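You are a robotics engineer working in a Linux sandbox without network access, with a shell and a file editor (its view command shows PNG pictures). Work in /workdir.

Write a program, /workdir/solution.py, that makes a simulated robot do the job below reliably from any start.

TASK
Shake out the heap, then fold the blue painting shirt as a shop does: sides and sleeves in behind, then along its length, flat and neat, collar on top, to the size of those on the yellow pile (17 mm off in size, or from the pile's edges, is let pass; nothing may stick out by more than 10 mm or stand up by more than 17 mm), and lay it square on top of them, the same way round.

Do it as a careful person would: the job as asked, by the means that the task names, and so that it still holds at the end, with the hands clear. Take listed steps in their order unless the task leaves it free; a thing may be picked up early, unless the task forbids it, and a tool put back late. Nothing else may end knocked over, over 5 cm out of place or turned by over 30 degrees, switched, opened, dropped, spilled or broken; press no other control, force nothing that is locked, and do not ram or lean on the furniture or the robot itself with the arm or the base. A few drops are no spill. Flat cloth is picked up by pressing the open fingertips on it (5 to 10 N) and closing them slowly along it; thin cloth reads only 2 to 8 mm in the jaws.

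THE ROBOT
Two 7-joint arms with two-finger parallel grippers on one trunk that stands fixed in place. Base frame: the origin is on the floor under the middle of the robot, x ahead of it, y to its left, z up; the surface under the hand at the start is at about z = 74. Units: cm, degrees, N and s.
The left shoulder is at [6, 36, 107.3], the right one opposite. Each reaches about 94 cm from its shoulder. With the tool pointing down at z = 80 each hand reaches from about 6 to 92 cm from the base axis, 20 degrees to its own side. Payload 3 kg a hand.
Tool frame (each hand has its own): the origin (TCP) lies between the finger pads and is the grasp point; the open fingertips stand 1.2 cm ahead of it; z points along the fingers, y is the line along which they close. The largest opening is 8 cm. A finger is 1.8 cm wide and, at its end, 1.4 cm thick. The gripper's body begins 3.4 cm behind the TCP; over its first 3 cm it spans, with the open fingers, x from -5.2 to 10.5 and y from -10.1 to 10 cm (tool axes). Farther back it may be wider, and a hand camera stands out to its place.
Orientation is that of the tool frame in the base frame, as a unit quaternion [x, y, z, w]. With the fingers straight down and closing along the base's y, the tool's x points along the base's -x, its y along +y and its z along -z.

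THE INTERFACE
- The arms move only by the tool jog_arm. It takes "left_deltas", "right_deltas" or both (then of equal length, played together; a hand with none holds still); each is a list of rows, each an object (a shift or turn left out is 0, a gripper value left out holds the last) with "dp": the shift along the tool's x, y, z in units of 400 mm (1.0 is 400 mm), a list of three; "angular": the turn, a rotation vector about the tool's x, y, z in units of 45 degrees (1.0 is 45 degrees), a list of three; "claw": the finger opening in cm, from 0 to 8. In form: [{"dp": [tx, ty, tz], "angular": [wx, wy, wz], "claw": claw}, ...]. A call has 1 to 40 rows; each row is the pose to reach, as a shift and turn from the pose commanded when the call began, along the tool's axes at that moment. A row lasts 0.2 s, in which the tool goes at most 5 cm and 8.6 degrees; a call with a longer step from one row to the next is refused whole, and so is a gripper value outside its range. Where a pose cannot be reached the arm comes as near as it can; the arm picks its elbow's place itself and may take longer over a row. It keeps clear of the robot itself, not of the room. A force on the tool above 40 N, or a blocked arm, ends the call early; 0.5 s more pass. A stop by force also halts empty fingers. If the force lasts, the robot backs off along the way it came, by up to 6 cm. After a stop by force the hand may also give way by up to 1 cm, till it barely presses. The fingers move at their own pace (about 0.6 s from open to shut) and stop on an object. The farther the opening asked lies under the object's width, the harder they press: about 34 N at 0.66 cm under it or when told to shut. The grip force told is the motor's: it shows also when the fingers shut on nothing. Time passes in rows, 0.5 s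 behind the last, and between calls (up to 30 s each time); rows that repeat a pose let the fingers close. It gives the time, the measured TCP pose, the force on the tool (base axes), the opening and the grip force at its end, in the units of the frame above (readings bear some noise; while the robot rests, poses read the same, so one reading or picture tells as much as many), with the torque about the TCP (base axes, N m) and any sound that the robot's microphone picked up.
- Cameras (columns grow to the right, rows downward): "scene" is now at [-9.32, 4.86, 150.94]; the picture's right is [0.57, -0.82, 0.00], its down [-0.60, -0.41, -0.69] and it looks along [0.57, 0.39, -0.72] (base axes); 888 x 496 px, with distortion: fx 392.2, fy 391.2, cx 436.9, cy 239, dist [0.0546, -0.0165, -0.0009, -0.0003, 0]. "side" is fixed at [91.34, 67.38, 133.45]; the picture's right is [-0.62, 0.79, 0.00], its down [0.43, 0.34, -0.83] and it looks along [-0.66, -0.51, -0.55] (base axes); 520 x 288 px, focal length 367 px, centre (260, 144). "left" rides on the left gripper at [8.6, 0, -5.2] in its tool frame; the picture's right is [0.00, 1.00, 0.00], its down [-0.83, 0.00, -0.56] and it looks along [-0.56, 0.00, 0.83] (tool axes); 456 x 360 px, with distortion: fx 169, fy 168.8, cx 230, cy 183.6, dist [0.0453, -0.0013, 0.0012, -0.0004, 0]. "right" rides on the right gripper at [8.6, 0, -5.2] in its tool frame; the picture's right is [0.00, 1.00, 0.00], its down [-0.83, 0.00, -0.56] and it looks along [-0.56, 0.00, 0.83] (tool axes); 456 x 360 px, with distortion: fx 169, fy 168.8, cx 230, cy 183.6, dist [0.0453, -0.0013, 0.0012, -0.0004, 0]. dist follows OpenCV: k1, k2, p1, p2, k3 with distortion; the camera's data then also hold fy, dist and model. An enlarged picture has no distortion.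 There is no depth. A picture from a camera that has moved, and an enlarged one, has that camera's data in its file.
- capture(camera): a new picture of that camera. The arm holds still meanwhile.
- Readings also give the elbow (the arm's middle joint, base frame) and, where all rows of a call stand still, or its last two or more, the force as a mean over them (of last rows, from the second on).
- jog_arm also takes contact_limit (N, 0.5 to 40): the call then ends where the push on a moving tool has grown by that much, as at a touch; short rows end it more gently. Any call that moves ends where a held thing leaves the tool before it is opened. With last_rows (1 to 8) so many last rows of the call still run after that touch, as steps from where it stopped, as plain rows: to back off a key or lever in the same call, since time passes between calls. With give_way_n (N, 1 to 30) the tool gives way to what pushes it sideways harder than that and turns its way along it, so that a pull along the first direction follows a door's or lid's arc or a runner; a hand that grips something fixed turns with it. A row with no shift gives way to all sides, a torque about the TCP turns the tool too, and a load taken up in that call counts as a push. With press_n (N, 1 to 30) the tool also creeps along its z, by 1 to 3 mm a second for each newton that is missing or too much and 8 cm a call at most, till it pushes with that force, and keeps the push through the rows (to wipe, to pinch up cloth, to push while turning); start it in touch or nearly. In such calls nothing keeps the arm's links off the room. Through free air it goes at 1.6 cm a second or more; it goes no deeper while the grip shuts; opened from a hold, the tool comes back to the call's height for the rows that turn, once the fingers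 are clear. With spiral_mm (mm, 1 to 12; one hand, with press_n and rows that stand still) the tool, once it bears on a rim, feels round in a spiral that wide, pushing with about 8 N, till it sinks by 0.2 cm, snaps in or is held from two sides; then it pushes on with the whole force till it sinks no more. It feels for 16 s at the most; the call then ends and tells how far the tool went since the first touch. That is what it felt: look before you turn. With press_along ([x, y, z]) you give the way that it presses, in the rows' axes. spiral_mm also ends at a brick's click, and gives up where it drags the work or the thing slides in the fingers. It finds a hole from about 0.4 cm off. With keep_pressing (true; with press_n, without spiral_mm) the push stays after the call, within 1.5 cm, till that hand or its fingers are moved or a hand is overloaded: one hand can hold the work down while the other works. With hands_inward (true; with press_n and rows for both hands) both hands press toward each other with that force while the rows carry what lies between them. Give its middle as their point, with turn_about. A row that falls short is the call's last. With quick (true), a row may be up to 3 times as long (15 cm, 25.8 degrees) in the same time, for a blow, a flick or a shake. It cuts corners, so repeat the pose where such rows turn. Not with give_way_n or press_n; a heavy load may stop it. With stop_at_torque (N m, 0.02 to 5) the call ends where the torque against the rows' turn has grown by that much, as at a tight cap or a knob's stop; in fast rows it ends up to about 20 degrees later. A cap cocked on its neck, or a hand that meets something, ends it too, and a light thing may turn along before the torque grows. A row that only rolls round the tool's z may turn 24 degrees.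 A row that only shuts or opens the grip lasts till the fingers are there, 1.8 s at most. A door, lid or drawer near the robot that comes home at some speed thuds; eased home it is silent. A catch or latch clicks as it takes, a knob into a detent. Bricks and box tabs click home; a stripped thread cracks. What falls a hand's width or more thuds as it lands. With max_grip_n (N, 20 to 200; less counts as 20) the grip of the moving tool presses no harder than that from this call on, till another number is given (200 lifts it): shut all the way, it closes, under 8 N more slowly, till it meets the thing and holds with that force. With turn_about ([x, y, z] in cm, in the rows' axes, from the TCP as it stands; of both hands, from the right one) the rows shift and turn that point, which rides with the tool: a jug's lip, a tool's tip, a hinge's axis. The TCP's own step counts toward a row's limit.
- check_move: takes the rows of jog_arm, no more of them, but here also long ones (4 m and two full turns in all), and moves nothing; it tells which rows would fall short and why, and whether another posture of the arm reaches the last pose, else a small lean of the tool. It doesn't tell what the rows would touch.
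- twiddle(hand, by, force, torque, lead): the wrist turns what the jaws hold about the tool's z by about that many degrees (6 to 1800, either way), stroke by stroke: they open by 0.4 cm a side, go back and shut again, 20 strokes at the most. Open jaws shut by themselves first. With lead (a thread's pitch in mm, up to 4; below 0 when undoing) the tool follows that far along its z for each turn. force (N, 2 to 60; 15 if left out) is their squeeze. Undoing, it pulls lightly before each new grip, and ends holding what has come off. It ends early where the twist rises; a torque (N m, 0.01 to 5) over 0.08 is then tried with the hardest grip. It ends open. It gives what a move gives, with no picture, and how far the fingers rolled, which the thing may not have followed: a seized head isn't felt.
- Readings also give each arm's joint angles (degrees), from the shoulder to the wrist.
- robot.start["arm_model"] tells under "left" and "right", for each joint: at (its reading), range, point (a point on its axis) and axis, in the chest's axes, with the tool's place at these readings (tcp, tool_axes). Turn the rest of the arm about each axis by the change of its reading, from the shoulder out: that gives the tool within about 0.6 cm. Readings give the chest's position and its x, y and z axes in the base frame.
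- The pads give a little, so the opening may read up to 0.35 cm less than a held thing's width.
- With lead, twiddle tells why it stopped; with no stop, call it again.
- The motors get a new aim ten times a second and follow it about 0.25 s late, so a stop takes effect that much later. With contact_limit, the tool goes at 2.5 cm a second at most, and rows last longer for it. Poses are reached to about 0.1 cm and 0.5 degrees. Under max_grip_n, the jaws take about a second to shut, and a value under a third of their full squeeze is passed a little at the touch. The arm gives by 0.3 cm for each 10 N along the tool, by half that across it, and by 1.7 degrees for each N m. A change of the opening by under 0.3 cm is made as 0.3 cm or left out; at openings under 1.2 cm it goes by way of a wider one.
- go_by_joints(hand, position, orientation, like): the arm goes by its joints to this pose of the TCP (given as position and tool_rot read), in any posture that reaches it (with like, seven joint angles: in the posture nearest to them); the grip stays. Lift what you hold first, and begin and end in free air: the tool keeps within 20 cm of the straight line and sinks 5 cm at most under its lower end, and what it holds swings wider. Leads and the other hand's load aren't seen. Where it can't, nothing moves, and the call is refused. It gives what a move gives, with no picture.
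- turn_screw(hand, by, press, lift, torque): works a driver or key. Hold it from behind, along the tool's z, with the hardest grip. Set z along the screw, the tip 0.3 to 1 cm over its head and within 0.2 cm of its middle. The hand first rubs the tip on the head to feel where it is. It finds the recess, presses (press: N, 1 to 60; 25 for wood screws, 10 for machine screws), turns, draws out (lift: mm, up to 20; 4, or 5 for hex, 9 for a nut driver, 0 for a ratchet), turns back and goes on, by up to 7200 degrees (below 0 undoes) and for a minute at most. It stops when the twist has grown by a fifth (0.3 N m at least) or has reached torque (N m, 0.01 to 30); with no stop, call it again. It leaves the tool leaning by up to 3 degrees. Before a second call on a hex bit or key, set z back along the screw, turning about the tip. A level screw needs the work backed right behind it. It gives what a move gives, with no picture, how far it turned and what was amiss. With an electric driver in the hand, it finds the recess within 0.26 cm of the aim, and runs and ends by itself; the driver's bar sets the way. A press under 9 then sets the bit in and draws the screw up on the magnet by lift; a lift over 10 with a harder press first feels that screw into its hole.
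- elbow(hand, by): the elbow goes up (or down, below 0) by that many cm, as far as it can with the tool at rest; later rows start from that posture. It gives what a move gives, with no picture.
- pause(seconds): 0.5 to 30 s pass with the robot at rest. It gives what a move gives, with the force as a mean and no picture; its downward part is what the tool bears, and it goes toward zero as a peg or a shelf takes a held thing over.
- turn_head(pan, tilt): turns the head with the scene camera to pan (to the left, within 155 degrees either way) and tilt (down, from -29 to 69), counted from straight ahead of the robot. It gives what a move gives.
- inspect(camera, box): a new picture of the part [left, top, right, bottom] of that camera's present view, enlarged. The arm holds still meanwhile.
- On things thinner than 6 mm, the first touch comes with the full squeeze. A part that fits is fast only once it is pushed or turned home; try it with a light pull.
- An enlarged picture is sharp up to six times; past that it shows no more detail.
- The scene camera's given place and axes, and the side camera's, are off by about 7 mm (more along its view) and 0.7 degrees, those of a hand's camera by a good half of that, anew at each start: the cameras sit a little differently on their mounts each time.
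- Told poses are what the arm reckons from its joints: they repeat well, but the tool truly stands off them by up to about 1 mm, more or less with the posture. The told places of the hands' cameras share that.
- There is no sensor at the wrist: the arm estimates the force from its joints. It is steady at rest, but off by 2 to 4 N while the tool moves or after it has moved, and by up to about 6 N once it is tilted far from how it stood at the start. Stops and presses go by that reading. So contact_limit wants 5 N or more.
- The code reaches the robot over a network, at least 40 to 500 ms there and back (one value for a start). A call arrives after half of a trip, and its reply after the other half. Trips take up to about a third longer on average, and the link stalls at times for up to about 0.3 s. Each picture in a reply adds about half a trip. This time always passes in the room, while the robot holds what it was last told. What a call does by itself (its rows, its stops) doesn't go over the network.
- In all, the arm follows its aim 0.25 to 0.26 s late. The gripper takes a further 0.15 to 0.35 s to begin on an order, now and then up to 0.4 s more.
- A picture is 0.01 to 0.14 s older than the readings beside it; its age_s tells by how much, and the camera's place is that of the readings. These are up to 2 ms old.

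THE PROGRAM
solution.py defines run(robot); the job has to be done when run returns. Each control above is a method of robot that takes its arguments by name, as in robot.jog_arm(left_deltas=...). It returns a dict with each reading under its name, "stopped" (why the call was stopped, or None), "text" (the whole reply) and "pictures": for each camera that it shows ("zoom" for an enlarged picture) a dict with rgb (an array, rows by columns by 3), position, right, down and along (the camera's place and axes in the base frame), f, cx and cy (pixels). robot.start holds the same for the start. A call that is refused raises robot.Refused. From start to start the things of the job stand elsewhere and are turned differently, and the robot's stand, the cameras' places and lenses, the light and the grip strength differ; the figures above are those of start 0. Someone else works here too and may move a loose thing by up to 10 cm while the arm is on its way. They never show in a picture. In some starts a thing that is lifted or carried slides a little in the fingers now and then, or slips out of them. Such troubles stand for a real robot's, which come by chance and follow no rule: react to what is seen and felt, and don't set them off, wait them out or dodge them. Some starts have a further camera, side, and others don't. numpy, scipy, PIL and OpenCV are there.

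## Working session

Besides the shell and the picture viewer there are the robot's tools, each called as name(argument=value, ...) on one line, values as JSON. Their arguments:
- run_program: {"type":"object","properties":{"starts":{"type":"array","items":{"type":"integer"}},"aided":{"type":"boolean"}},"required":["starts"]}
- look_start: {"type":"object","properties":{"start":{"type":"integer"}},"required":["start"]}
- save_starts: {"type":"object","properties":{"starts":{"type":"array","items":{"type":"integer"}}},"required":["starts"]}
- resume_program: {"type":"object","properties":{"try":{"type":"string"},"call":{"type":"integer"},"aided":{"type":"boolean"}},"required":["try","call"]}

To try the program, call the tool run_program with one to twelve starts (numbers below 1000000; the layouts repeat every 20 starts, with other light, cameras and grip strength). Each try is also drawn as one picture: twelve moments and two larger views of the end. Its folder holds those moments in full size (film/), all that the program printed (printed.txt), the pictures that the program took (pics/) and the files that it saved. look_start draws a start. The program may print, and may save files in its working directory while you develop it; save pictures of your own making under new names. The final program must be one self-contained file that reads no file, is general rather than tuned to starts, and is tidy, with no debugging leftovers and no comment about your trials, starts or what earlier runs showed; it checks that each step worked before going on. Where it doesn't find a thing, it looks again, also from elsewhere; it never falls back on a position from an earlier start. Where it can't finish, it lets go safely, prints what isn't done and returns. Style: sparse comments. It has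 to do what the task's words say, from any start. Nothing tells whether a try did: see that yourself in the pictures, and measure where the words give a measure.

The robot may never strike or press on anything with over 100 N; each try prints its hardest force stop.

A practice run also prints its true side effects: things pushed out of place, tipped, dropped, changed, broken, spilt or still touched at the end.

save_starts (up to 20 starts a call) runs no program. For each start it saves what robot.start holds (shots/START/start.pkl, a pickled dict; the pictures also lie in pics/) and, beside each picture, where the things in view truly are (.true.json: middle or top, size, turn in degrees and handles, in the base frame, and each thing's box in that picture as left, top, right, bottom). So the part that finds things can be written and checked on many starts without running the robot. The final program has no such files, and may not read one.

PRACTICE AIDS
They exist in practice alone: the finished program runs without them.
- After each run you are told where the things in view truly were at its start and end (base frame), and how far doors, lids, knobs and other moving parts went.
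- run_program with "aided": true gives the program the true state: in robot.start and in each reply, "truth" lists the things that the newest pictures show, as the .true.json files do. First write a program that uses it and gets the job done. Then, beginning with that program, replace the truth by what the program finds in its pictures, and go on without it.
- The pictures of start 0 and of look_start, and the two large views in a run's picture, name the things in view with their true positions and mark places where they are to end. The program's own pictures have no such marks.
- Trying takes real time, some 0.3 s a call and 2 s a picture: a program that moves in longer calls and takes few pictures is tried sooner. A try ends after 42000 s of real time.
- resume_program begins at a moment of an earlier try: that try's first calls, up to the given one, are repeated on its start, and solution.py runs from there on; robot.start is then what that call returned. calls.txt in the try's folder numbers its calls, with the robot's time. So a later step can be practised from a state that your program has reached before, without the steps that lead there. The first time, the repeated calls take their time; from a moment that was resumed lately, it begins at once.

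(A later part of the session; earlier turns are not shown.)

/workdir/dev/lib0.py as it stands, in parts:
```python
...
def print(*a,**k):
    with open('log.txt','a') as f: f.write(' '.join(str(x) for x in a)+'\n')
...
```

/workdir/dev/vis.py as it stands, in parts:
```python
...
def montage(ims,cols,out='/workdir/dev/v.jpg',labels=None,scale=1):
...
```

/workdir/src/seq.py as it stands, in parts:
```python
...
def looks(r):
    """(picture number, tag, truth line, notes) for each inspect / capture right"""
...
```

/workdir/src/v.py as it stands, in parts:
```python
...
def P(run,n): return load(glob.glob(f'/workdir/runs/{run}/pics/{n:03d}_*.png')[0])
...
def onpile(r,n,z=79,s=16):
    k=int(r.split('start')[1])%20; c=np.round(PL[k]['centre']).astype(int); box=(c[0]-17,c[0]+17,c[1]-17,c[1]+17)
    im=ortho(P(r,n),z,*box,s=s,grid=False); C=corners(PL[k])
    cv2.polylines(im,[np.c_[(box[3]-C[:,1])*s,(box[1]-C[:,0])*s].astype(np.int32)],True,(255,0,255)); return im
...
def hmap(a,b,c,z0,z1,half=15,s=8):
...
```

run_program(starts=[0,1,6,13], aided=true)

```text
start 0: the program ran to its end; ended at 238 s after 82 calls; force stops 0; side effects: none; picture: runs/024_start0/film.png
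truly, at the start (base frame, cm): blue painting shirt middle [56.6, 37.7, 77.0], its own corners (two of the hem, then the upper outer ends) [[63.7, 38.5, 74.2], [58.2, 37.9, 74.1], [53.0, 47.9, 74.1], [62.6, 30.2, 74.1]], the middle of its top edge [48.0, 40.4, 74.4], 20% lying open; folded yellow painting shirt middle [59.2, 10.1, 77.1], turned -67.0 degrees; folded yellow painting shirt middle [60.0, 10.8, 75.0], turned -70.0 degrees; orange paint pan middle [54.0, -19.5, 74.7], turned -89.0 degrees
truly, at the end (base frame, cm): blue painting shirt middle [47.2, 40.0, 74.3], its own corners (two of the hem, then the upper outer ends) [[34.1, 46.8, 73.9], [60.7, 53.5, 74.2], [63.8, 32.3, 74.1], [34.2, 28.7, 65.6]], the middle of its top edge [48.1, 31.0, 75.4], 63% lying open; grey paint pan middle [60.5, -29.9, 74.7], turned -91.0 degrees; pink paint pan middle [60.5, -24.7, 74.7], turned -93.0 degrees; blue paint pan middle [54.0, -29.9, 74.7], turned -94.0 degrees; beige paint pan middle [54.0, -24.7, 74.7], turned -87.0 degrees; black paint pan middle [67.0, -29.9, 74.7], turned -88.0 degrees; folded yellow painting shirt middle [59.2, 10.1, 77.1], turned -67.0 degrees; yellow paint pan middle [67.0, -24.7, 74.7], turned -90.0 degrees; teal paint pan middle [60.5, -19.5, 74.7], turned -86.0 degrees; orange paint pan middle [54.0, -19.5, 74.7], turned -89.0 degrees; brown paint pan middle [67.0, -19.5, 74.7], turned -92.0 degrees; folded yellow painting shirt middle [60.0, 10.8, 75.0], turned -70.0 degrees; red paint pan middle [73.5, -29.9, 74.7], turned -94.0 degrees; green paint pan middle [73.5, -24.7, 74.7], turned -87.0 degrees; purple paint pan middle [73.5, -19.5, 74.7], turned -89.0 degrees; keeper bar middle [54.0, -47.5, 75.3], turned -90.0 degrees
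.3,74.6]] neck=[36.8,46.2,74.2] top_z=79.2
   area 662 collar 1.1 loose (np.float64(1.1), [8.1, 8.0], [36.0, 47.0], -195)
#67 t=203.1 r=3630 take_shoulders/descend | l [43.4,57.0,76.3] w3.99 F[-2,-2,0] q[-32,50,26] | r [36.7,33.8,76.0] w3.97 F[-2,1,1] q[-7,10,42] 
#68 t=211.5 r=3822 take_shoulders/pinch | l [43.5,56.9,75.6] w0.32 F[0,-2,9] q[-30,52,25] | r [36.9,34.0,75.5] w0.29 F[1,0,9] q[-7,10,42] 
#69 t=215.4 r=3901 take_shoulders | l [57.7,48.2,121.8] w0.32 F[-1,-1,0] q[-44,4,87] | r [54.1,24.7,121.8] w0.27 F[-1,1,-2] q[-6,9,73] 
#70 t=218.4 r=3960 take_shoulders/shake | l [57.8,48.2,121.8] w0.32 F[0,-1,-1] q[-42,5,87] | r [54.1,24.7,121.7] w0.27 F[0,0,0] q[-7,9,73] 
  #71 capture scene take_shoulders
     truth corners=[[53.6,19.4,108.2],[56.6,17.6,109.7],[62.0,52.0,111.9],[56.0,53.8,108.1]] own_corners=[[57.7,23.0,82.5],[59.6,51.0,83.1],[62.0,52.0,111.9],[56.9,21.6,111.9]] neck=[52.1,37.0,118.8] top_z=122.7
#73 t=224.0 r=4079 lay_crosswise | l [59.8,28.1,77.3] w0.32 F[0,-1,0] q[-25,26,38] | r [36.3,27.8,77.7] w0.27 F[0,2,-1] q[-18,19,24] 
  #74 snap scene
#75 t=226.2 r=4132 lay_crosswise/release | l [59.8,28.1,85.4] w4.01 F[1,-2,-1] q[-31,20,46] | r [36.3,27.8,86.0] w3.97 F[1,1,0] q[-22,16,31] 
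Not done: the shirt could not be laid out in time.
#76 t=227.7 r=4145 let_go | l [59.8,28.1,86.0] w8.00 F[1,-2,-1] q[-31,19,46] | r [36.3,27.8,86.0] w7.98 F[1,1,0] q[-22,16,31] 
#77 t=229.2 r=4149  | l [59.8,28.2,96.0] w8.00 F[0,0,0] q[-34,10,58] | r [42.1,13.8,88.1] w7.98 F[0,2,-1] q[-22,16,23] 
front 34.599999999999966 err [-0.03069199  0.08647518] pile [59.09740122 10.18412179] 23.323914 22.9467834930685 19.114452811821845 78.02
#78 t=234.5 r=4161 stereo | l [61.7,7.3,101.9] w8.00 F[-1,0,-2] q[-48,28,83] | r [58.2,-23.8,98.5] w7.98 F[0,0,1] q[-36,4,47] 
#79 t=235.8 r=4164 stereo | l [62.1,4.2,102.8] w8.00 F[0,-1,-1] q[-49,32,88] | r [60.1,-28.0,100.0] w7.98 F[-1,2,0] q[-38,4,52] 
  #80 inspect left stereo
     truth corners=[[31.2,51.6,73.2],[33.3,27.1,71.5],[63.7,28.4,75.0],[61.3,57.6,74.9]] own_corners=[[34.1,46.8,73.9],[60.7,53.5,74.2],[63.8,32.3,74.1],[34.2,28.7,65.6]] neck=[48.1,31.0,75.4] top_z=78.9
#81 t=237.7 r=4169 stereo | l [62.1,16.2,102.7] w8.00 F[0,-1,0] q[-56,27,84] | r [60.0,-28.1,100.0] w7.98 F[0,0,0] q[-38,4,52] 
  #82 inspect left stereo
     truth corners=[[31.2,51.6,73.2],[33.3,27.1,71.5],[63.7,28.4,75.0],[61.3,57.6,74.9]] own_corners=[[34.1,46.8,73.9],[60.7,53.5,74.2],[63.8,32.3,74.1],[34.2,28.7,65.6]] neck=[48.1,31.0,75.4] top_z=78.9

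start 1: the program ran to its end; ended at 230 s after 77 calls; force stops 0; side effects: none; picture: runs/024_start1/film.png
truly, at the start (base frame, cm): blue painting shirt middle [58.4, 40.3, 77.0], its own corners (two of the hem, then the upper outer ends) [[51.3, 39.5, 74.2], [56.8, 40.1, 74.1], [62.0, 30.1, 74.1], [52.4, 47.8, 74.1]], the middle of its top edge [67.0, 37.6, 74.4], 20% lying open; folded yellow painting shirt middle [68.3, 8.8, 77.1], turned -86.0 degrees; folded yellow painting shirt middle [69.5, 9.4, 75.0], turned -89.0 degrees; teal paint pan middle [60.5, -19.5, 74.7], turned -86.0 degrees; brown paint pan middle [67.0, -19.5, 74.7], turned -92.0 degrees; orange paint pan middle [54.0, -19.5, 74.7], turned -89.0 degrees; purple paint pan middle [73.5, -19.5, 74.7], turned -89.0 degrees; pink paint pan middle [60.5, -24.7, 74.7], turned -93.0 degrees
truly, at the end (base frame, cm): blue painting shirt middle [46.3, 44.2, 74.6], its own corners (two of the hem, then the upper outer ends) [[63.9, 61.9, 74.7], [66.0, 29.9, 74.8], [39.1, 19.8, 75.0], [38.2, 64.7, 74.1]], the middle of its top edge [48.7, 42.7, 74.6], 68% lying open; folded yellow painting shirt middle [68.3, 8.8, 77.1], turned -86.0 degrees; folded yellow painting shirt middle [69.6, 9.4, 75.0], turned -89.0 degrees; orange paint pan middle [54.0, -19.5, 74.7], turned -89.0 degrees; top rail middle [45.0, 95.0, 74.6], turned -90.0 degrees; teal paint pan middle [60.5, -19.5, 74.7], turned -86.0 degrees; picture ledge middle [60.5, 87.2, 74.8], turned 0.0 degrees; beige paint pan middle [54.0, -24.7, 74.7], turned -87.0 degrees; brown paint pan middle [67.0, -19.5, 74.7], turned -92.0 degrees; pink paint pan middle [60.5, -24.7, 74.7], turned -93.0 degrees; blue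 paint pan middle [54.0, -29.9, 74.7], turned -94.0 degrees; yellow paint pan middle [67.0, -24.7, 74.7], turned -90.0 degrees; purple paint pan middle [73.5, -19.5, 74.7], turned -89.0 degrees
27.8,100.0] w8.01 F[0,0,2] q[-9,1,52] 
#62 t=184.8 r=3271 shake_out/trail/shake | l [57.8,72.2,130.8] w0.24 F[0,0,0] q[-11,4,105] | r [60.0,-27.8,100.0] w8.01 F[0,-1,1] q[-9,1,52] 
#63 t=189.6 r=3401 shake_out/trail | l [42.2,23.0,77.3] w0.24 F[-1,-1,0] q[13,0,30] | r [60.0,-27.8,100.0] w8.01 F[0,0,1] q[-9,1,52] 
#64 t=191.6 r=3440 shake_out/trail/release | l [42.2,23.0,85.3] w4.05 F[0,0,0] q[16,5,42] | r [60.1,-27.8,100.0] w8.01 F[1,-1,0] q[-9,1,52] 
#65 t=195.1 r=3448 see_shirt/look | l [66.6,42.1,114.1] w8.01 F[-2,1,1] q[4,-3,102] | r [60.0,-28.2,100.0] w8.01 F[2,0,-2] q[-9,1,52] 
  #66 inspect left see_shirt/look
     truth corners=[[36.9,26.6,75.7],[41.3,21.1,74.4],[60.4,56.5,75.5],[56.2,63.6,74.7]] own_corners=[[49.9,60.3,74.2],[44.3,50.7,74.2],[41.6,22.9,75.9],[56.1,61.2,74.1]] neck=[51.8,40.4,74.5] top_z=78.6
   area 522 collar None loose (np.float64(17.6), [3.6, 8.2], [46.0, 56.0], -220)
#68 t=201.2 r=3477 shake_out/spread/descend | l [57.2,61.7,76.2] w3.99 F[-1,-1,-1] q[-2,2,25] | r [41.4,23.6,76.1] w3.99 F[0,-2,3] q[17,-21,42] 
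#69 t=209.0 r=3739 shake_out/spread/pinch | l [57.2,61.6,75.7] w0.51 F[-2,-4,9] q[-1,2,24] | r [41.5,23.8,75.4] w0.36 F[1,1,9] q[17,-22,41] 
#70 t=214.2 r=3890 shake_out/spread | l [62.3,61.3,117.8] w0.51 F[0,-1,0] q[-8,1,81] | r [54.9,20.9,117.9] w0.36 F[0,1,0] q[-3,3,76] 
#71 t=216.7 r=3958 shake_out/spread/pull_taut | l [63.0,64.8,117.7] w0.51 F[-2,-3,0] q[-9,2,82] | r [54.8,21.0,117.9] w0.36 F[2,2,-1] q[-3,3,75] stopped in row 10 (left hand): the force on the tool changed by as much as was asked; the commanded pose now lies on the row's line, as far along as the tool got
#72 t=218.8 r=4016 shake_out/spread/shake | l [62.9,64.9,117.7] w0.51 F[-1,-3,1] q[-10,2,82] | r [54.8,21.0,118.3] w0.36 F[3,4,1] q[0,2,75] 
  #73 snap scene
#74 t=223.7 r=4147 shake_out/spread | l [39.1,66.3,77.3] w0.51 F[0,-3,1] q[-7,12,12] | r [38.8,22.6,77.0] w0.36 F[4,1,1] q[-3,3,19] 
#75 t=226.5 r=4200 shake_out/spread/release | l [39.2,66.5,85.2] w4.02 F[0,-2,0] q[-13,4,24] | r [38.9,22.7,84.9] w3.96 F[2,0,2] q[-4,2,26] 
Not done: the shirt could not be laid out in time.
#76 t=228.6 r=4206 let_go | l [39.2,66.5,86.0] w8.01 F[0,-1,-1] q[-13,4,25] | r [38.9,22.7,86.1] w7.98 F[1,-1,0] q[-4,2,27] 
#77 t=230.1 r=4210  | l [39.2,66.5,96.0] w8.01 F[0,0,0] q[-14,-3,42] | r [44.1,10.0,88.1] w7.98 F[3,0,0] q[-2,5,22] 
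front 34.99999999999996 err [-0.17670622  0.12237469] pile [68.33658919  8.78116858] 2.719513 22.595590702271693 19.186170371843396 77.99

start 6: the program ran to its end; ended at 302 s after 106 calls; force stops 0; side effects: none; picture: runs/024_start6/film.png
truly, at the start (base frame, cm): blue painting shirt middle [56.6, 37.8, 77.0], its own corners (two of the hem, then the upper outer ends) [[63.7, 38.6, 74.2], [58.2, 37.9, 74.1], [53.0, 47.9, 74.1], [62.6, 30.2, 74.1]], the middle of its top edge [48.0, 40.4, 74.4], 20% lying open; folded yellow painting shirt middle [51.2, 1.7, 77.1], turned -101.0 degrees; folded yellow painting shirt middle [52.2, 1.5, 75.0], turned -104.0 degrees; orange paint pan middle [54.0, -19.5, 74.7], turned -89.0 degrees; teal paint pan middle [60.5, -19.5, 74.7], turned -86.0 degrees; beige paint pan middle [54.0, -24.7, 74.7], turned -87.0 degrees; brown paint pan middle [67.0, -19.5, 74.7], turned -92.0 degrees; pink paint pan middle [60.5, -24.7, 74.7], turned -93.0 degrees; blue paint pan middle [54.0, -29.9, 74.7], turned -94.0 degrees; yellow paint pan middle [67.0, -24.7, 74.7], turned -90.0 degrees; purple paint pan middle [73.5, -19.5, 74.7], turned -89.0 degrees
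truly, at the end (base frame, cm): blue painting shirt middle [50.0, 1.9, 79.4], its own corners (two of the hem, then the upper outer ends) [[55.7, 6.3, 79.4], [54.1, -4.1, 79.7], [57.4, 3.6, 78.3], [57.5, -1.3, 78.7]], the middle of its top edge [62.0, -1.3, 78.3], 30% lying open; grey paint pan middle [60.5, -29.9, 74.7], turned -91.0 degrees; pink paint pan middle [60.5, -24.7, 74.7], turned -93.0 degrees; blue paint pan middle [54.0, -29.9, 74.7], turned -94.0 degrees; beige paint pan middle [54.0, -24.7, 74.7], turned -87.0 degrees; black paint pan middle [67.0, -29.9, 74.7], turned -88.0 degrees; yellow paint pan middle [67.0, -24.7, 74.7], turned -90.0 degrees; folded yellow painting shirt middle [51.2, 1.6, 77.1], turned -101.0 degrees; teal paint pan middle [60.5, -19.5, 74.7], turned -86.0 degrees; orange paint pan middle [54.0, -19.5, 74.7], turned -89.0 degrees; brown paint pan middle [67.0, -19.5, 74.7], turned -92.0 degrees; folded yellow painting shirt middle [52.2, 1.5, 75.0], turned -104.0 degrees; red paint pan middle [73.5, -29.9, 74.7], turned -94.0 degrees; green paint pan middle [73.5, -24.7, 74.7], turned -87.0 degrees; purple paint pan middle [73.5, -19.5, 74.7], turned -89.0 degrees; keeper bar middle [54.0, -47.5, 75.3], turned -90.0 degrees
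_up/see_result/look
     truth corners=[[38.8,-4.9,78.5],[58.9,-10.4,79.4],[62.0,9.7,77.4],[42.0,11.9,79.8]] own_corners=[[55.7,6.9,79.3],[54.0,-4.2,79.6],[57.4,3.7,78.3],[57.5,-1.2,78.7]] neck=[61.9,-1.2,78.3] top_z=81.6
over [0.6 1.4 0.9 1. ]
#95 t=273.0 r=4288 square_up/nudge | l [56.0,13.4,85.1] w2.98 F[0,-1,0] q[12,-8,32] | r [59.9,-28.0,100.0] w8.00 F[0,0,-1] q[1,0,52] 
#96 t=277.8 r=4335 square_up/nudge | l [54.6,-11.4,85.2] w2.98 F[0,0,-1] q[15,-13,46] | r [60.0,-28.0,100.0] w8.00 F[0,-1,0] q[1,0,52] 
#97 t=282.1 r=4344 square_up/see_result/look | l [57.4,1.8,102.3] w8.00 F[-1,0,0] q[1,9,82] | r [60.0,-28.0,100.0] w8.00 F[0,-1,-1] q[1,0,52] 
  #98 inspect left square_up/see_result/look
     truth corners=[[38.8,-4.9,78.5],[59.0,-10.0,80.1],[62.2,8.6,78.3],[42.0,11.9,79.8]] own_corners=[[55.7,6.4,79.5],[54.0,-4.2,79.7],[57.4,3.7,78.3],[57.5,-1.3,78.7]] neck=[62.0,-1.4,78.3] top_z=82.0
over [0.7 0.9 0.9 0.9]
#99 t=289.1 r=4385 square_up/nudge | l [55.9,13.3,85.2] w2.95 F[1,0,-1] q[10,-6,32] | r [60.0,-28.0,100.0] w8.00 F[1,0,-1] q[1,0,52] 
#100 t=294.0 r=4426 square_up/nudge | l [53.8,-11.3,85.2] w2.95 F[1,0,-1] q[12,-11,45] | r [60.0,-28.0,100.0] w8.00 F[1,0,0] q[1,0,52] 
#101 t=298.3 r=4433 square_up/see_result/look | l [57.5,1.6,102.3] w7.95 F[1,-1,0] q[-2,10,83] | r [60.0,-28.0,100.0] w8.00 F[1,0,0] q[1,0,52] 
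  #102 inspect left square_up/see_result/look
     truth corners=[[38.8,-4.9,78.5],[59.2,-9.9,79.8],[62.2,8.6,78.3],[42.0,11.9,79.8]] own_corners=[[55.7,6.3,79.4],[54.1,-4.1,79.7],[57.4,3.6,78.3],[57.5,-1.3,78.7]] neck=[62.0,-1.3,78.3] top_z=82.1
over [0.6 0.9 0.9 0.7]
The folded shirt lies on the pile.
front 34.599999999999966 err [0.33940415 0.11766411] pile [50.99665896  1.73652739] -10.536255 22.397058280950183 18.626199996155833 78.03999999999999
#103 t=300.1 r=4438 stereo | l [54.0,-4.2,102.9] w7.95 F[0,1,0] q[0,9,78] | r [60.0,-28.0,99.9] w8.00 F[0,0,1] q[1,0,51] 
  #104 inspect left stereo
     truth corners=[[38.8,-4.9,78.5],[59.2,-9.9,79.8],[62.2,8.6,78.3],[42.0,11.9,79.8]] own_corners=[[55.7,6.3,79.4],[54.1,-4.1,79.7],[57.4,3.6,78.3],[57.5,-1.3,78.7]] neck=[62.0,-1.3,78.3] top_z=82.1
#105 t=301.6 r=4442 stereo | l [53.9,7.7,102.7] w7.95 F[1,-1,0] q[-3,8,74] | r [60.0,-28.1,100.0] w8.00 F[0,0,0] q[1,0,52] 
  #106 inspect left stereo
     truth corners=[[38.8,-4.9,78.5],[59.2,-9.9,79.8],[62.2,8.6,78.3],[42.0,11.9,79.8]] own_corners=[[55.7,6.3,79.4],[54.1,-4.1,79.7],[57.4,3.6,78.3],[57.5,-1.3,78.7]] neck=[62.0,-1.3,78.3] top_z=82.1

start 13: the program ran to its end; ended at 247 s after 85 calls; force stops 0; side effects: none; picture: runs/024_start13/film.png
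truly, at the start (base frame, cm): blue painting shirt middle [56.6, 37.8, 77.0], its own corners (two of the hem, then the upper outer ends) [[63.7, 38.6, 74.2], [58.2, 37.9, 74.1], [53.0, 47.9, 74.1], [62.6, 30.2, 74.1]], the middle of its top edge [48.0, 40.4, 74.4], 20% lying open; folded yellow painting shirt middle [66.2, 7.1, 77.1], turned -117.0 degrees; folded yellow painting shirt middle [67.1, 7.5, 75.0], turned -120.0 degrees; orange paint pan middle [54.0, -19.5, 74.7], turned -89.0 degrees; teal paint pan middle [60.5, -19.5, 74.7], turned -86.0 degrees; brown paint pan middle [67.0, -19.5, 74.7], turned -92.0 degrees
truly, at the end (base frame, cm): blue painting shirt middle [44.6, 41.0, 75.0], its own corners (two of the hem, then the upper outer ends) [[39.5, 66.6, 74.2], [55.2, 46.0, 75.8], [39.2, 20.1, 75.2], [63.4, 47.4, 75.0]], the middle of its top edge [46.6, 28.0, 74.2], 48% lying open; folded yellow painting shirt middle [66.2, 7.1, 77.1], turned -117.0 degrees; folded yellow painting shirt middle [67.1, 7.5, 75.0], turned -120.0 degrees; orange paint pan middle [54.0, -19.5, 74.7], turned -89.0 degrees; teal paint pan middle [60.5, -19.5, 74.7], turned -86.0 degrees; top rail middle [45.0, 95.0, 74.6], turned -90.0 degrees; picture ledge middle [60.5, 87.2, 74.8], turned 0.0 degrees; beige paint pan middle [54.0, -24.7, 74.7], turned -87.0 degrees; brown paint pan middle [67.0, -19.5, 74.7], turned -92.0 degrees; pink paint pan middle [60.5, -24.7, 74.7], turned -93.0 degrees; blue paint pan middle [54.0, -29.9, 74.7], turned -94.0 degrees; yellow paint pan middle [67.0, -24.7, 74.7], turned -90.0 degrees; purple paint pan middle [73.5, -19.5, 74.7], turned -89.0 degrees
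 F[1,0,1] q[-20,2,51] 
#70 t=201.5 r=3412 shake_out/trail/shake | l [57.5,72.1,130.7] w0.43 F[1,1,0] q[-16,6,105] | r [60.0,-27.9,100.1] w7.99 F[0,0,-1] q[-20,2,51] 
#71 t=207.1 r=3557 shake_out/trail | l [42.3,23.0,77.4] w0.43 F[0,-1,-3] q[10,3,30] | r [60.0,-27.8,100.1] w7.99 F[0,0,0] q[-20,2,51] 
#72 t=209.9 r=3627 shake_out/trail/release | l [42.4,23.0,85.3] w4.02 F[0,0,1] q[11,6,42] | r [60.0,-27.8,100.1] w7.99 F[0,0,0] q[-20,2,51] 
#73 t=213.7 r=3640 see_shirt/look | l [66.4,42.0,114.2] w7.99 F[-2,1,0] q[0,-1,102] | r [60.0,-28.2,100.0] w7.99 F[0,1,1] q[-20,2,52] 
  #74 inspect left see_shirt/look
     truth corners=[[39.4,22.9,75.4],[45.0,20.0,75.1],[60.8,59.5,75.2],[45.6,59.0,74.2]] own_corners=[[59.9,60.3,75.1],[55.9,43.2,74.1],[44.3,22.8,74.5],[46.6,58.6,75.1]] neck=[48.5,39.8,78.5] top_z=81.1
   area 524 collar None loose (np.float64(8.9), [8.1, 2.7], [40.0, 43.0], -189)
#76 t=219.2 r=3675 shake_out/spread/descend | l [57.4,59.0,76.2] w4.00 F[2,0,-1] q[-4,6,24] | r [41.1,23.2,76.0] w3.97 F[0,0,0] q[6,-6,40] 
#77 t=227.5 r=3937 shake_out/spread/pinch | l [57.6,59.0,75.8] w0.35 F[0,0,9] q[-4,5,23] | r [41.2,23.4,75.5] w0.49 F[1,2,8] q[6,-7,39] 
#78 t=232.2 r=4086 shake_out/spread | l [61.6,59.8,117.6] w0.32 F[1,2,-1] q[-11,2,80] | r [54.7,21.0,117.6] w0.46 F[-1,0,-1] q[-16,10,76] 
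#79 t=235.0 r=4165 shake_out/spread/pull_taut | l [62.4,64.1,117.6] w0.35 F[-2,0,-2] q[-13,3,82] | r [54.8,20.9,117.7] w0.46 F[0,1,0] q[-16,10,76] stopped in row 11 (left hand): the force on the tool changed by as much as was asked; the commanded pose now lies on the row's line, as far along as the tool got
#80 t=237.1 r=4219 shake_out/spread/shake | l [62.4,64.2,117.6] w0.35 F[-1,1,-2] q[-13,3,82] | r [54.7,21.0,117.8] w0.46 F[-1,1,2] q[-15,9,76] 
  #81 snap scene
#82 t=242.2 r=4340 shake_out/spread | l [38.8,65.8,77.2] w0.32 F[0,1,-1] q[-8,14,12] | r [38.6,22.8,77.3] w0.46 F[-1,2,0] q[-10,15,19] 
#83 t=244.4 r=4375 shake_out/spread/release | l [38.8,65.9,85.2] w4.02 F[-1,-1,1] q[-16,5,24] | r [38.6,22.8,85.4] w3.97 F[-1,1,1] q[-14,14,27] 
Not done: the shirt could not be laid out in time.
#84 t=245.8 r=4390 let_go | l [38.8,65.9,86.0] w7.99 F[0,0,-2] q[-16,4,25] | r [38.6,22.8,86.0] w7.97 F[0,0,0] q[-15,14,27] 
#85 t=247.2 r=4393  | l [38.8,65.9,96.0] w7.99 F[-2,1,-3] q[-17,-4,42] | r [44.0,10.1,88.0] w7.97 F[-1,0,1] q[-14,15,22] 
front 34.79999999999996 err [-0.77462765 -0.47308349] pile [66.05811534  7.18311778] -26.623352 22.631649239156303 18.720758096618862 78.08
```

```bash
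cd /workdir/src; python3 seq.py 'inspect.*(see_shirt|see_result)' 024_start0 024_start1 024_start6 024_start13; for k in 0 1 6 13; do echo == $k; grep -E 'area|Trying|over|CHECK|pinch \|' ../runs/024_start$k/printed.txt | sed 's/np.float64//g' | cut -c1-190; done; tail -n1 /tmp/a.txt /tmp/b.txt
```

```text
== 0
   area 301 collar None loose ((13.8), [3.9, 7.4], [48.0, 38.0], -171)
#17 t=36.6 r=222 shake_out/trail/pinch | l [64.4,31.7,76.1] w0.55 F[-2,1,8] q[-17,22,28] | r [60.0,-28.0,100.0] w8.00 F[-1,1,-1] q[-14,1,51] 
   area 613 collar None loose None
#26 t=69.1 r=905 shake_out/spread/pinch | l [54.9,60.6,75.5] w0.38 F[-2,-2,7] q[-20,28,24] | r [39.4,25.5,75.7] w0.69 F[0,2,9] q[16,-19,41] 
   area 690 collar None loose None
#37 t=106.4 r=1791 shake_out/spread/pinch | l [59.4,49.3,75.5] w0.36 F[-1,-1,9] q[-18,27,24] | r [38.1,20.4,75.6] w0.46 F[0,1,9] q[7,-9,33] 
   area 794 collar None loose None
#48 t=142.3 r=2610 shake_out/spread/pinch | l [37.8,59.6,75.7] w0.42 F[-1,-3,9] q[-34,39,23] | r [54.5,23.1,75.4] w0.38 F[-3,0,10] q[-16,18,53] 
   area 774 collar 1.5 loose ((1.5), [8.2, 6.8], [52.0, 65.0], 47)
#59 t=178.6 r=3231 shake_out/trail/pinch | l [59.2,42.5,75.5] w0.46 F[-1,2,8] q[-18,27,23] | r [60.2,-27.7,100.0] w7.96 F[-1,1,1] q[-34,4,52] 
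   area 662 collar 1.1 loose ((1.1), [8.1, 8.0], [36.0, 47.0], -195)
#68 t=211.5 r=3822 take_shoulders/pinch | l [43.5,56.9,75.6] w0.32 F[0,-2,9] q[-30,52,25] | r [36.9,34.0,75.5] w0.29 F[1,0,9] q[-7,10,42] 
== 1
   area 291 collar None loose ((15.5), [6.5, 7.2], [66.0, 43.0], 29)
#17 t=36.1 r=244 shake_out/trail/pinch | l [50.9,46.2,76.2] w0.42 F[-1,-1,8] q[-15,28,15] | r [60.0,-28.0,100.0] w8.01 F[0,0,0] q[-3,0,52] 
   area 513 collar None loose ((9.6), [5.3, 3.5], [42.0, 55.0], -217)
#26 t=68.6 r=927 shake_out/spread/pinch | l [48.9,57.5,75.7] w0.42 F[-1,-3,9] q[-22,36,19] | r [41.0,24.0,75.9] w0.69 F[1,1,9] q[21,-25,42] 
   area 779 collar None loose None
#37 t=104.2 r=1751 shake_out/spread/pinch | l [37.4,61.1,75.5] w0.36 F[0,-2,10] q[-34,43,24] | r [41.1,18.9,75.5] w0.42 F[2,2,9] q[5,-6,33] 
   area 1086 collar None loose None
#48 t=139.6 r=2395 shake_out/spread/pinch | l [66.8,59.2,75.4] w0.45 F[-2,-1,9] q[-28,35,39] | r [37.0,30.9,75.6] w0.42 F[2,1,9] q[24,-27,49] 
   area 619 collar None loose None
#60 t=177.3 r=3127 shake_out/trail/pinch | l [60.8,52.1,75.5] w0.24 F[-2,-1,10] q[1,-2,24] | r [60.0,-27.8,100.0] w8.01 F[1,1,0] q[-9,1,52] 
   area 522 collar None loose ((17.6), [3.6, 8.2], [46.0, 56.0], -220)
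#69 t=209.0 r=3739 shake_out/spread/pinch | l [57.2,61.6,75.7] w0.51 F[-2,-4,9] q[-1,2,24] | r [41.5,23.8,75.4] w0.36 F[1,1,9] q[17,-22,41] 
== 6
   area 293 collar None loose ((14.0), [4.4, 6.6], [48.0, 38.0], -170)
#17 t=36.1 r=236 shake_out/trail/pinch | l [64.1,31.7,76.1] w0.42 F[-2,1,9] q[-26,33,30] | r [60.0,-28.0,100.0] w8.00 F[-1,0,0] q[-9,1,51] 
   area 611 collar None loose ((22.6), [8.2, 5.6], [42.0, 51.0], -193)
#26 t=68.9 r=944 shake_out/spread/pinch | l [56.4,57.6,75.7] w0.40 F[0,-2,9] q[-25,35,26] | r [38.9,23.6,75.7] w0.50 F[1,3,9] q[17,-21,39] 
   area 676 collar None loose None
#37 t=101.0 r=1624 shake_out/trail/pinch | l [58.8,49.6,75.5] w0.38 F[3,1,8] q[-22,33,25] | r [59.7,-28.0,100.0] w7.95 F[1,-1,0] q[-20,2,51] 
   area 839 collar 1.8 loose ((1.8), [8.2, 8.1], [61.0, 35.0], -27)
#46 t=134.4 r=2198 take_shoulders/pinch | l [62.5,47.5,75.5] w0.40 F[-2,-1,10] q[-17,28,35] | r [50.4,27.6,75.4] w0.45 F[0,1,8] q[0,2,43] 
   area 1241 collar 0.8 loose ((0.8), [8.2, 8.2], [73.0, 34.0], 1)
#57 t=166.1 r=2732 fold_first_side/draw_on_table/tug/pinch | l [70.8,33.8,75.5] w0.30 F[0,2,9] q[-25,32,38] | r [60.0,-27.9,100.1] w8.00 F[0,0,1] q[-8,1,52] 
   area 1354 collar 1.6 loose ((1.6), [8.2, 8.2], [81.0, 34.0], 3)
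#64 t=182.4 r=2880 fold_first_side/fold_behind/pinch | l [77.8,26.8,75.5] w0.38 F[0,-4,10] q[-35,42,52] | r [39.9,27.5,75.5] w0.40 F[2,-4,11] q[1,-13,38] 
#71 t=202.4 r=3116 fold_second_side/fold_behind/pinch | l [76.1,36.9,75.4] w0.42 F[-1,3,9] q[-30,36,46] | r [37.9,34.8,75.5] w0.40 F[1,1,10] q[0,-9,49] 
#80 t=226.6 r=3495 lay_on_pile/pinch | l [57.1,33.7,75.9] w0.75 F[-1,0,11] q[-25,64,36] | r [57.7,24.3,75.8] w0.78 F[0,-1,11] q[12,0,39] 
over [0.4 1.4 1.  1.2]
over [0.6 1.4 0.9 1. ]
over [0.7 0.9 0.9 0.9]
over [0.6 0.9 0.9 0.7]
== 13
   area 294 collar None loose ((14.5), [3.9, 7.1], [48.0, 38.0], -170)
#17 t=36.8 r=248 shake_out/trail/pinch | l [64.3,32.0,76.2] w0.43 F[-2,4,8] q[-14,19,27] | r [60.0,-28.0,100.0] w7.99 F[0,0,-1] q[-10,1,51] 
   area 634 collar None loose ((11.0), [8.2, 5.3], [40.0, 51.0], -204)
#26 t=68.5 r=921 shake_out/spread/pinch | l [54.8,57.8,75.5] w0.43 F[-1,-1,9] q[-16,25,22] | r [39.6,23.3,75.6] w0.51 F[0,3,8] q[17,-21,39] 
   area 638 collar None loose None
#37 t=97.2 r=1550 shake_out/trail/pinch | l [58.8,45.9,75.5] w0.35 F[-2,2,8] q[-10,16,21] | r [60.0,-27.7,100.2] w7.99 F[0,0,-1] q[-19,1,51] 
   area 556 collar None loose ((17.2), [3.8, 3.6], [47.0, 61.0], -237)
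#46 t=126.9 r=2067 shake_out/spread/pinch | l [55.2,61.7,75.6] w0.30 F[-1,1,8] q[-14,22,24] | r [40.4,24.0,75.5] w0.46 F[1,3,8] q[8,-10,38] 
   area 1089 collar None loose None
#57 t=162.1 r=2757 shake_out/spread/pinch | l [39.6,65.0,75.6] w0.38 F[0,-1,11] q[-15,33,13] | r [61.5,26.6,75.6] w0.41 F[0,2,10] q[-23,9,44] 
   area 787 collar 2.7 loose ((2.7), [8.2, 8.2], [56.0, 60.0], 37)
#68 t=192.6 r=3199 shake_out/trail/pinch | l [57.5,37.5,75.5] w0.46 F[-2,2,10] q[0,-1,18] | r [60.0,-27.9,100.1] w7.99 F[0,1,0] q[-20,2,51] 
   area 524 collar None loose ((8.9), [8.1, 2.7], [40.0, 43.0], -189)
#77 t=227.5 r=3937 shake_out/spread/pinch | l [57.6,59.0,75.8] w0.35 F[0,0,9] q[-4,5,23] | r [41.2,23.4,75.5] w0.49 F[1,2,8] q[6,-7,39] 
==> /tmp/a.txt <==
times [503, 422, 524, 217, 189, 236, 160, 178, 502, 347, 161, 201, 183, 255, 251, 528, 185, 328, 374, 130, 221, 451, 277, 386, 289, 431, 131, 381, 503, 521] mean 315.5

==> /tmp/b.txt <==
times [439, 355, 392, 360, 610, 481, 503, 533, 305, 350, 238, 249, 532, 505, 340, 654, 378, 522, 505, 432] mean 434.15
```

View /workdir/dev/v.jpg

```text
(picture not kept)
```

```bash
cd /workdir/src; python3 - <<'E'
from seq import *
r='024_start6'; L=looks(r); print([(e[0],e[1][-22:]) for e in L][-14:])
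res=[e[0] for e in L if 'see_result' in e[1]]; st=[e[0] for e in L if 'stereo' in e[1]]
ims=[onpile(r,n) for n in (res[0],res[1],res[-1])]
col,H=hmap(P(r,st[0]),P(r,st[1]),(51,2),78.2,83.2,half=16); print(np.percentile(H,[5,50,90,99])-78.2)
ims+=[col,P(r,st[0])['rgb'],P(r,st[1])['rgb']]
ims+=[P(r,e[0])['rgb'][100:460,300:800] for e in L if 'snap' in e[1]][-3:]
montage(ims,3)
E
sed -n '/t=174.7/,/t=265/p' ../runs/024_start6/printed.txt | grep -v 'inspect\|snap' | cut -c1-230 | sed 's/fold_second_side/B/; s/fold_first_side/A/'
```

```text
[(72, 'n_table/see_shirt/look'), (81, 'n_table/see_shirt/look'), (90, 'nd_side/see_shirt/look'), (99, '_on_pile/see_pile/look'), (101, 'e_strip/see_shirt/look'), (107, 'snap scene'), (109, 'snap scene'), (111, 'snap scene'), (116, 'are_up/see_result/look'), (121, 'are_up/see_result/look'), (126, 'are_up/see_result/look'), (131, 'are_up/see_result/look'), (133, 'inspect left stereo'), (135, 'inspect left stereo')]
[0.  1.1 3.3 4.9]
#60 t=174.7 r=2807 A/draw_on_table/see_shirt/look | l [66.4,38.0,114.2] w7.95 F[1,0,0] q[-51,19,104] | r [60.0,-28.0,99.9] w8.00 F[1,1,1] q[-8,1,51] 
     truth corners=[[38.7,49.5,75.2],[39.0,18.7,74.2],[74.7,17.0,75.1],[74.2,51.7,75.1]] own_corners=[[38.7,49.5,75.2],[39.0,19.2,75.2],[68.6,12.7,75.3],[67.9,53.7,74.1]] neck=[79.9,34.1,74.2] top_z=76.9
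   area 1354 collar 1.6 loose (np.float64(1.6), [8.2, 8.2], [81.0, 34.0], 3)
#63 t=179.7 r=2827 A/fold_behind/descend | l [77.7,25.2,76.3] w3.95 F[1,1,0] q[-36,42,53] | r [39.6,25.3,76.3] w5.00 F[2,-1,2] q[1,-14,36] 
#64 t=182.4 r=2880 A/fold_behind/pinch | l [77.8,26.8,75.5] w0.38 F[0,-4,10] q[-35,42,52] | r [39.9,27.5,75.5] w0.40 F[2,-4,11] q[1,-13,38] 
#65 t=187.2 r=2972 A/fold_behind | l [76.2,21.9,76.0] w0.38 F[0,2,1] q[-35,40,51] | r [38.1,22.2,76.1] w0.40 F[1,2,3] q[-1,-13,30] 
#66 t=190.3 r=3022 A/fold_behind/release | l [76.2,19.4,83.8] w3.48 F[0,1,-1] q[-32,31,55] | r [38.0,19.2,84.0] w3.50 F[1,1,0] q[0,-12,34] 
#67 t=193.5 r=3029 B/see_shirt/look | l [66.3,32.0,114.4] w8.00 F[1,0,0] q[-44,17,104] | r [60.2,-27.9,100.1] w8.00 F[1,1,1] q[-13,1,51] 
     truth corners=[[36.4,43.5,75.2],[37.8,19.1,75.3],[78.5,20.7,75.7],[69.7,52.0,74.7]] own_corners=[[36.4,43.5,75.2],[37.6,24.2,74.2],[71.6,34.3,74.1],[68.9,52.6,74.5]] neck=[79.0,29.1,74.2] top_z=76.0
#70 t=199.8 r=3062 B/fold_behind/descend | l [75.8,38.5,76.1] w4.00 F[0,0,0] q[-31,36,47] | r [37.6,36.8,76.2] w5.00 F[1,-1,2] q[0,-9,56] 
#71 t=202.4 r=3116 B/fold_behind/pinch | l [76.1,36.9,75.4] w0.42 F[-1,3,9] q[-30,36,46] | r [37.9,34.8,75.5] w0.40 F[1,1,10] q[0,-9,49] 
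#72 t=206.3 r=3199 B/fold_behind | l [76.2,37.4,75.9] w0.40 F[0,0,1] q[-30,35,48] | r [38.0,35.4,75.9] w0.40 F[2,0,3] q[1,-10,52] 
#73 t=208.5 r=3243 B/fold_behind/release | l [76.1,39.9,83.9] w3.50 F[0,0,0] q[-34,32,53] | r [37.9,38.3,83.9] w3.50 F[1,2,1] q[1,-9,64] 
#74 t=212.5 r=3252 lay_on_pile/see_pile/look | l [57.5,1.8,102.3] w8.00 F[2,0,0] q[-33,23,85] | r [60.0,-28.0,100.2] w8.00 F[0,1,1] q[-11,1,52] 
     truth corners=[[37.5,37.3,74.9],[38.5,19.6,74.9],[79.9,21.8,75.5],[78.0,39.5,74.8]] own_corners=[[37.8,31.6,74.2],[38.2,25.0,74.2],[71.4,35.7,74.1],[71.4,27.5,74.5]] neck=[79.5,30.2,74.2] top_z=76.6
#76 t=215.4 r=3263 lay_on_pile/measure_strip/see_shirt/look | l [64.6,29.0,114.3] w8.00 F[0,-1,1] q[-42,15,102] | r [60.0,-27.9,99.9] w8.00 F[1,-1,2] q[-11,1,52] 
     truth corners=[[37.5,37.3,74.9],[38.5,19.6,74.9],[79.9,21.8,75.5],[78.0,39.5,74.8]] own_corners=[[37.8,31.6,74.2],[38.2,25.0,74.2],[71.4,35.7,74.1],[71.4,27.5,74.5]] neck=[79.5,30.2,74.2] top_z=76.6
#79 t=220.6 r=3284 lay_on_pile/descend | l [57.0,34.0,76.4] w7.20 F[0,-1,0] q[-26,62,37] | r [57.6,23.9,76.4] w7.20 F[0,-1,1] q[12,0,39] 
#80 t=226.6 r=3495 lay_on_pile/pinch | l [57.1,33.7,75.9] w0.75 F[-1,0,11] q[-25,64,36] | r [57.7,24.3,75.8] w0.78 F[0,-1,11] q[12,0,39] 
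#81 t=231.2 r=3664 lay_on_pile | l [62.4,4.8,104.4] w0.68 F[-1,1,-2] q[-20,28,23] | r [60.9,-5.0,104.2] w0.72 F[2,0,2] q[2,-9,18] 
#83 t=235.7 r=3852 lay_on_pile | l [43.0,8.2,81.1] w0.68 F[0,2,-2] q[-42,161,19] | r [41.2,-1.8,81.1] w0.70 F[1,2,2] q[-59,-18,-28] 
#85 t=237.6 r=3914 lay_on_pile | l [39.0,9.0,90.0] w2.98 F[0,1,-3] q[-88,159,6] | r [37.3,-1.1,90.1] w3.00 F[2,1,1] q[-83,-18,-14] 
#87 t=243.1 r=3928 square_up/see_result/look | l [57.5,1.7,102.4] w7.97 F[-1,0,-1] q[-71,47,97] | r [60.0,-28.1,100.0] w8.00 F[0,1,1] q[-123,-8,52] 
#88 t=247.6 r=3939 go_by_joints | l [57.5,1.8,102.4] w7.97 F[0,0,0] q[-72,48,98] | r [60.1,-28.0,100.0] w8.00 F[0,0,2] q[1,0,51] 
#89 t=250.6 r=3947 go_by_joints | l [57.4,1.7,102.3] w7.97 F[0,0,-1] q[6,7,82] | r [60.1,-28.0,100.0] w8.00 F[0,0,1] q[1,0,51] 
     truth corners=[[38.8,-4.9,79.8],[58.6,-10.4,79.2],[62.2,9.5,77.8],[42.3,11.5,81.6]] own_corners=[[55.6,6.7,79.7],[53.8,-4.0,80.4],[57.3,3.6,78.4],[57.2,-1.1,79.1]] neck=[61.4,-1.5,78.3] top_z=82.1
over [0.4 1.4 1.  1.2]
#91 t=259.6 r=4161 square_up/pat | l [42.2,-1.2,84.2] w3.05 F[1,1,-1] q[8,-5,29] | r [60.1,-28.0,100.0] w8.00 F[1,0,1] q[1,0,51] 
#92 t=262.2 r=4213 square_up/pat | l [43.9,7.6,84.2] w3.05 F[0,0,0] q[7,-4,25] | r [60.1,-28.0,100.0] w8.00 F[0,0,0] q[1,0,51] 
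#93 t=265.0 r=4221 square_up/see_result/look | l [57.6,1.7,102.4] w8.00 F[0,1,0] q[6,7,82] | r [59.9,-28.0,100.0] w8.00 F[-1,0,0] q[1,0,52] 
```

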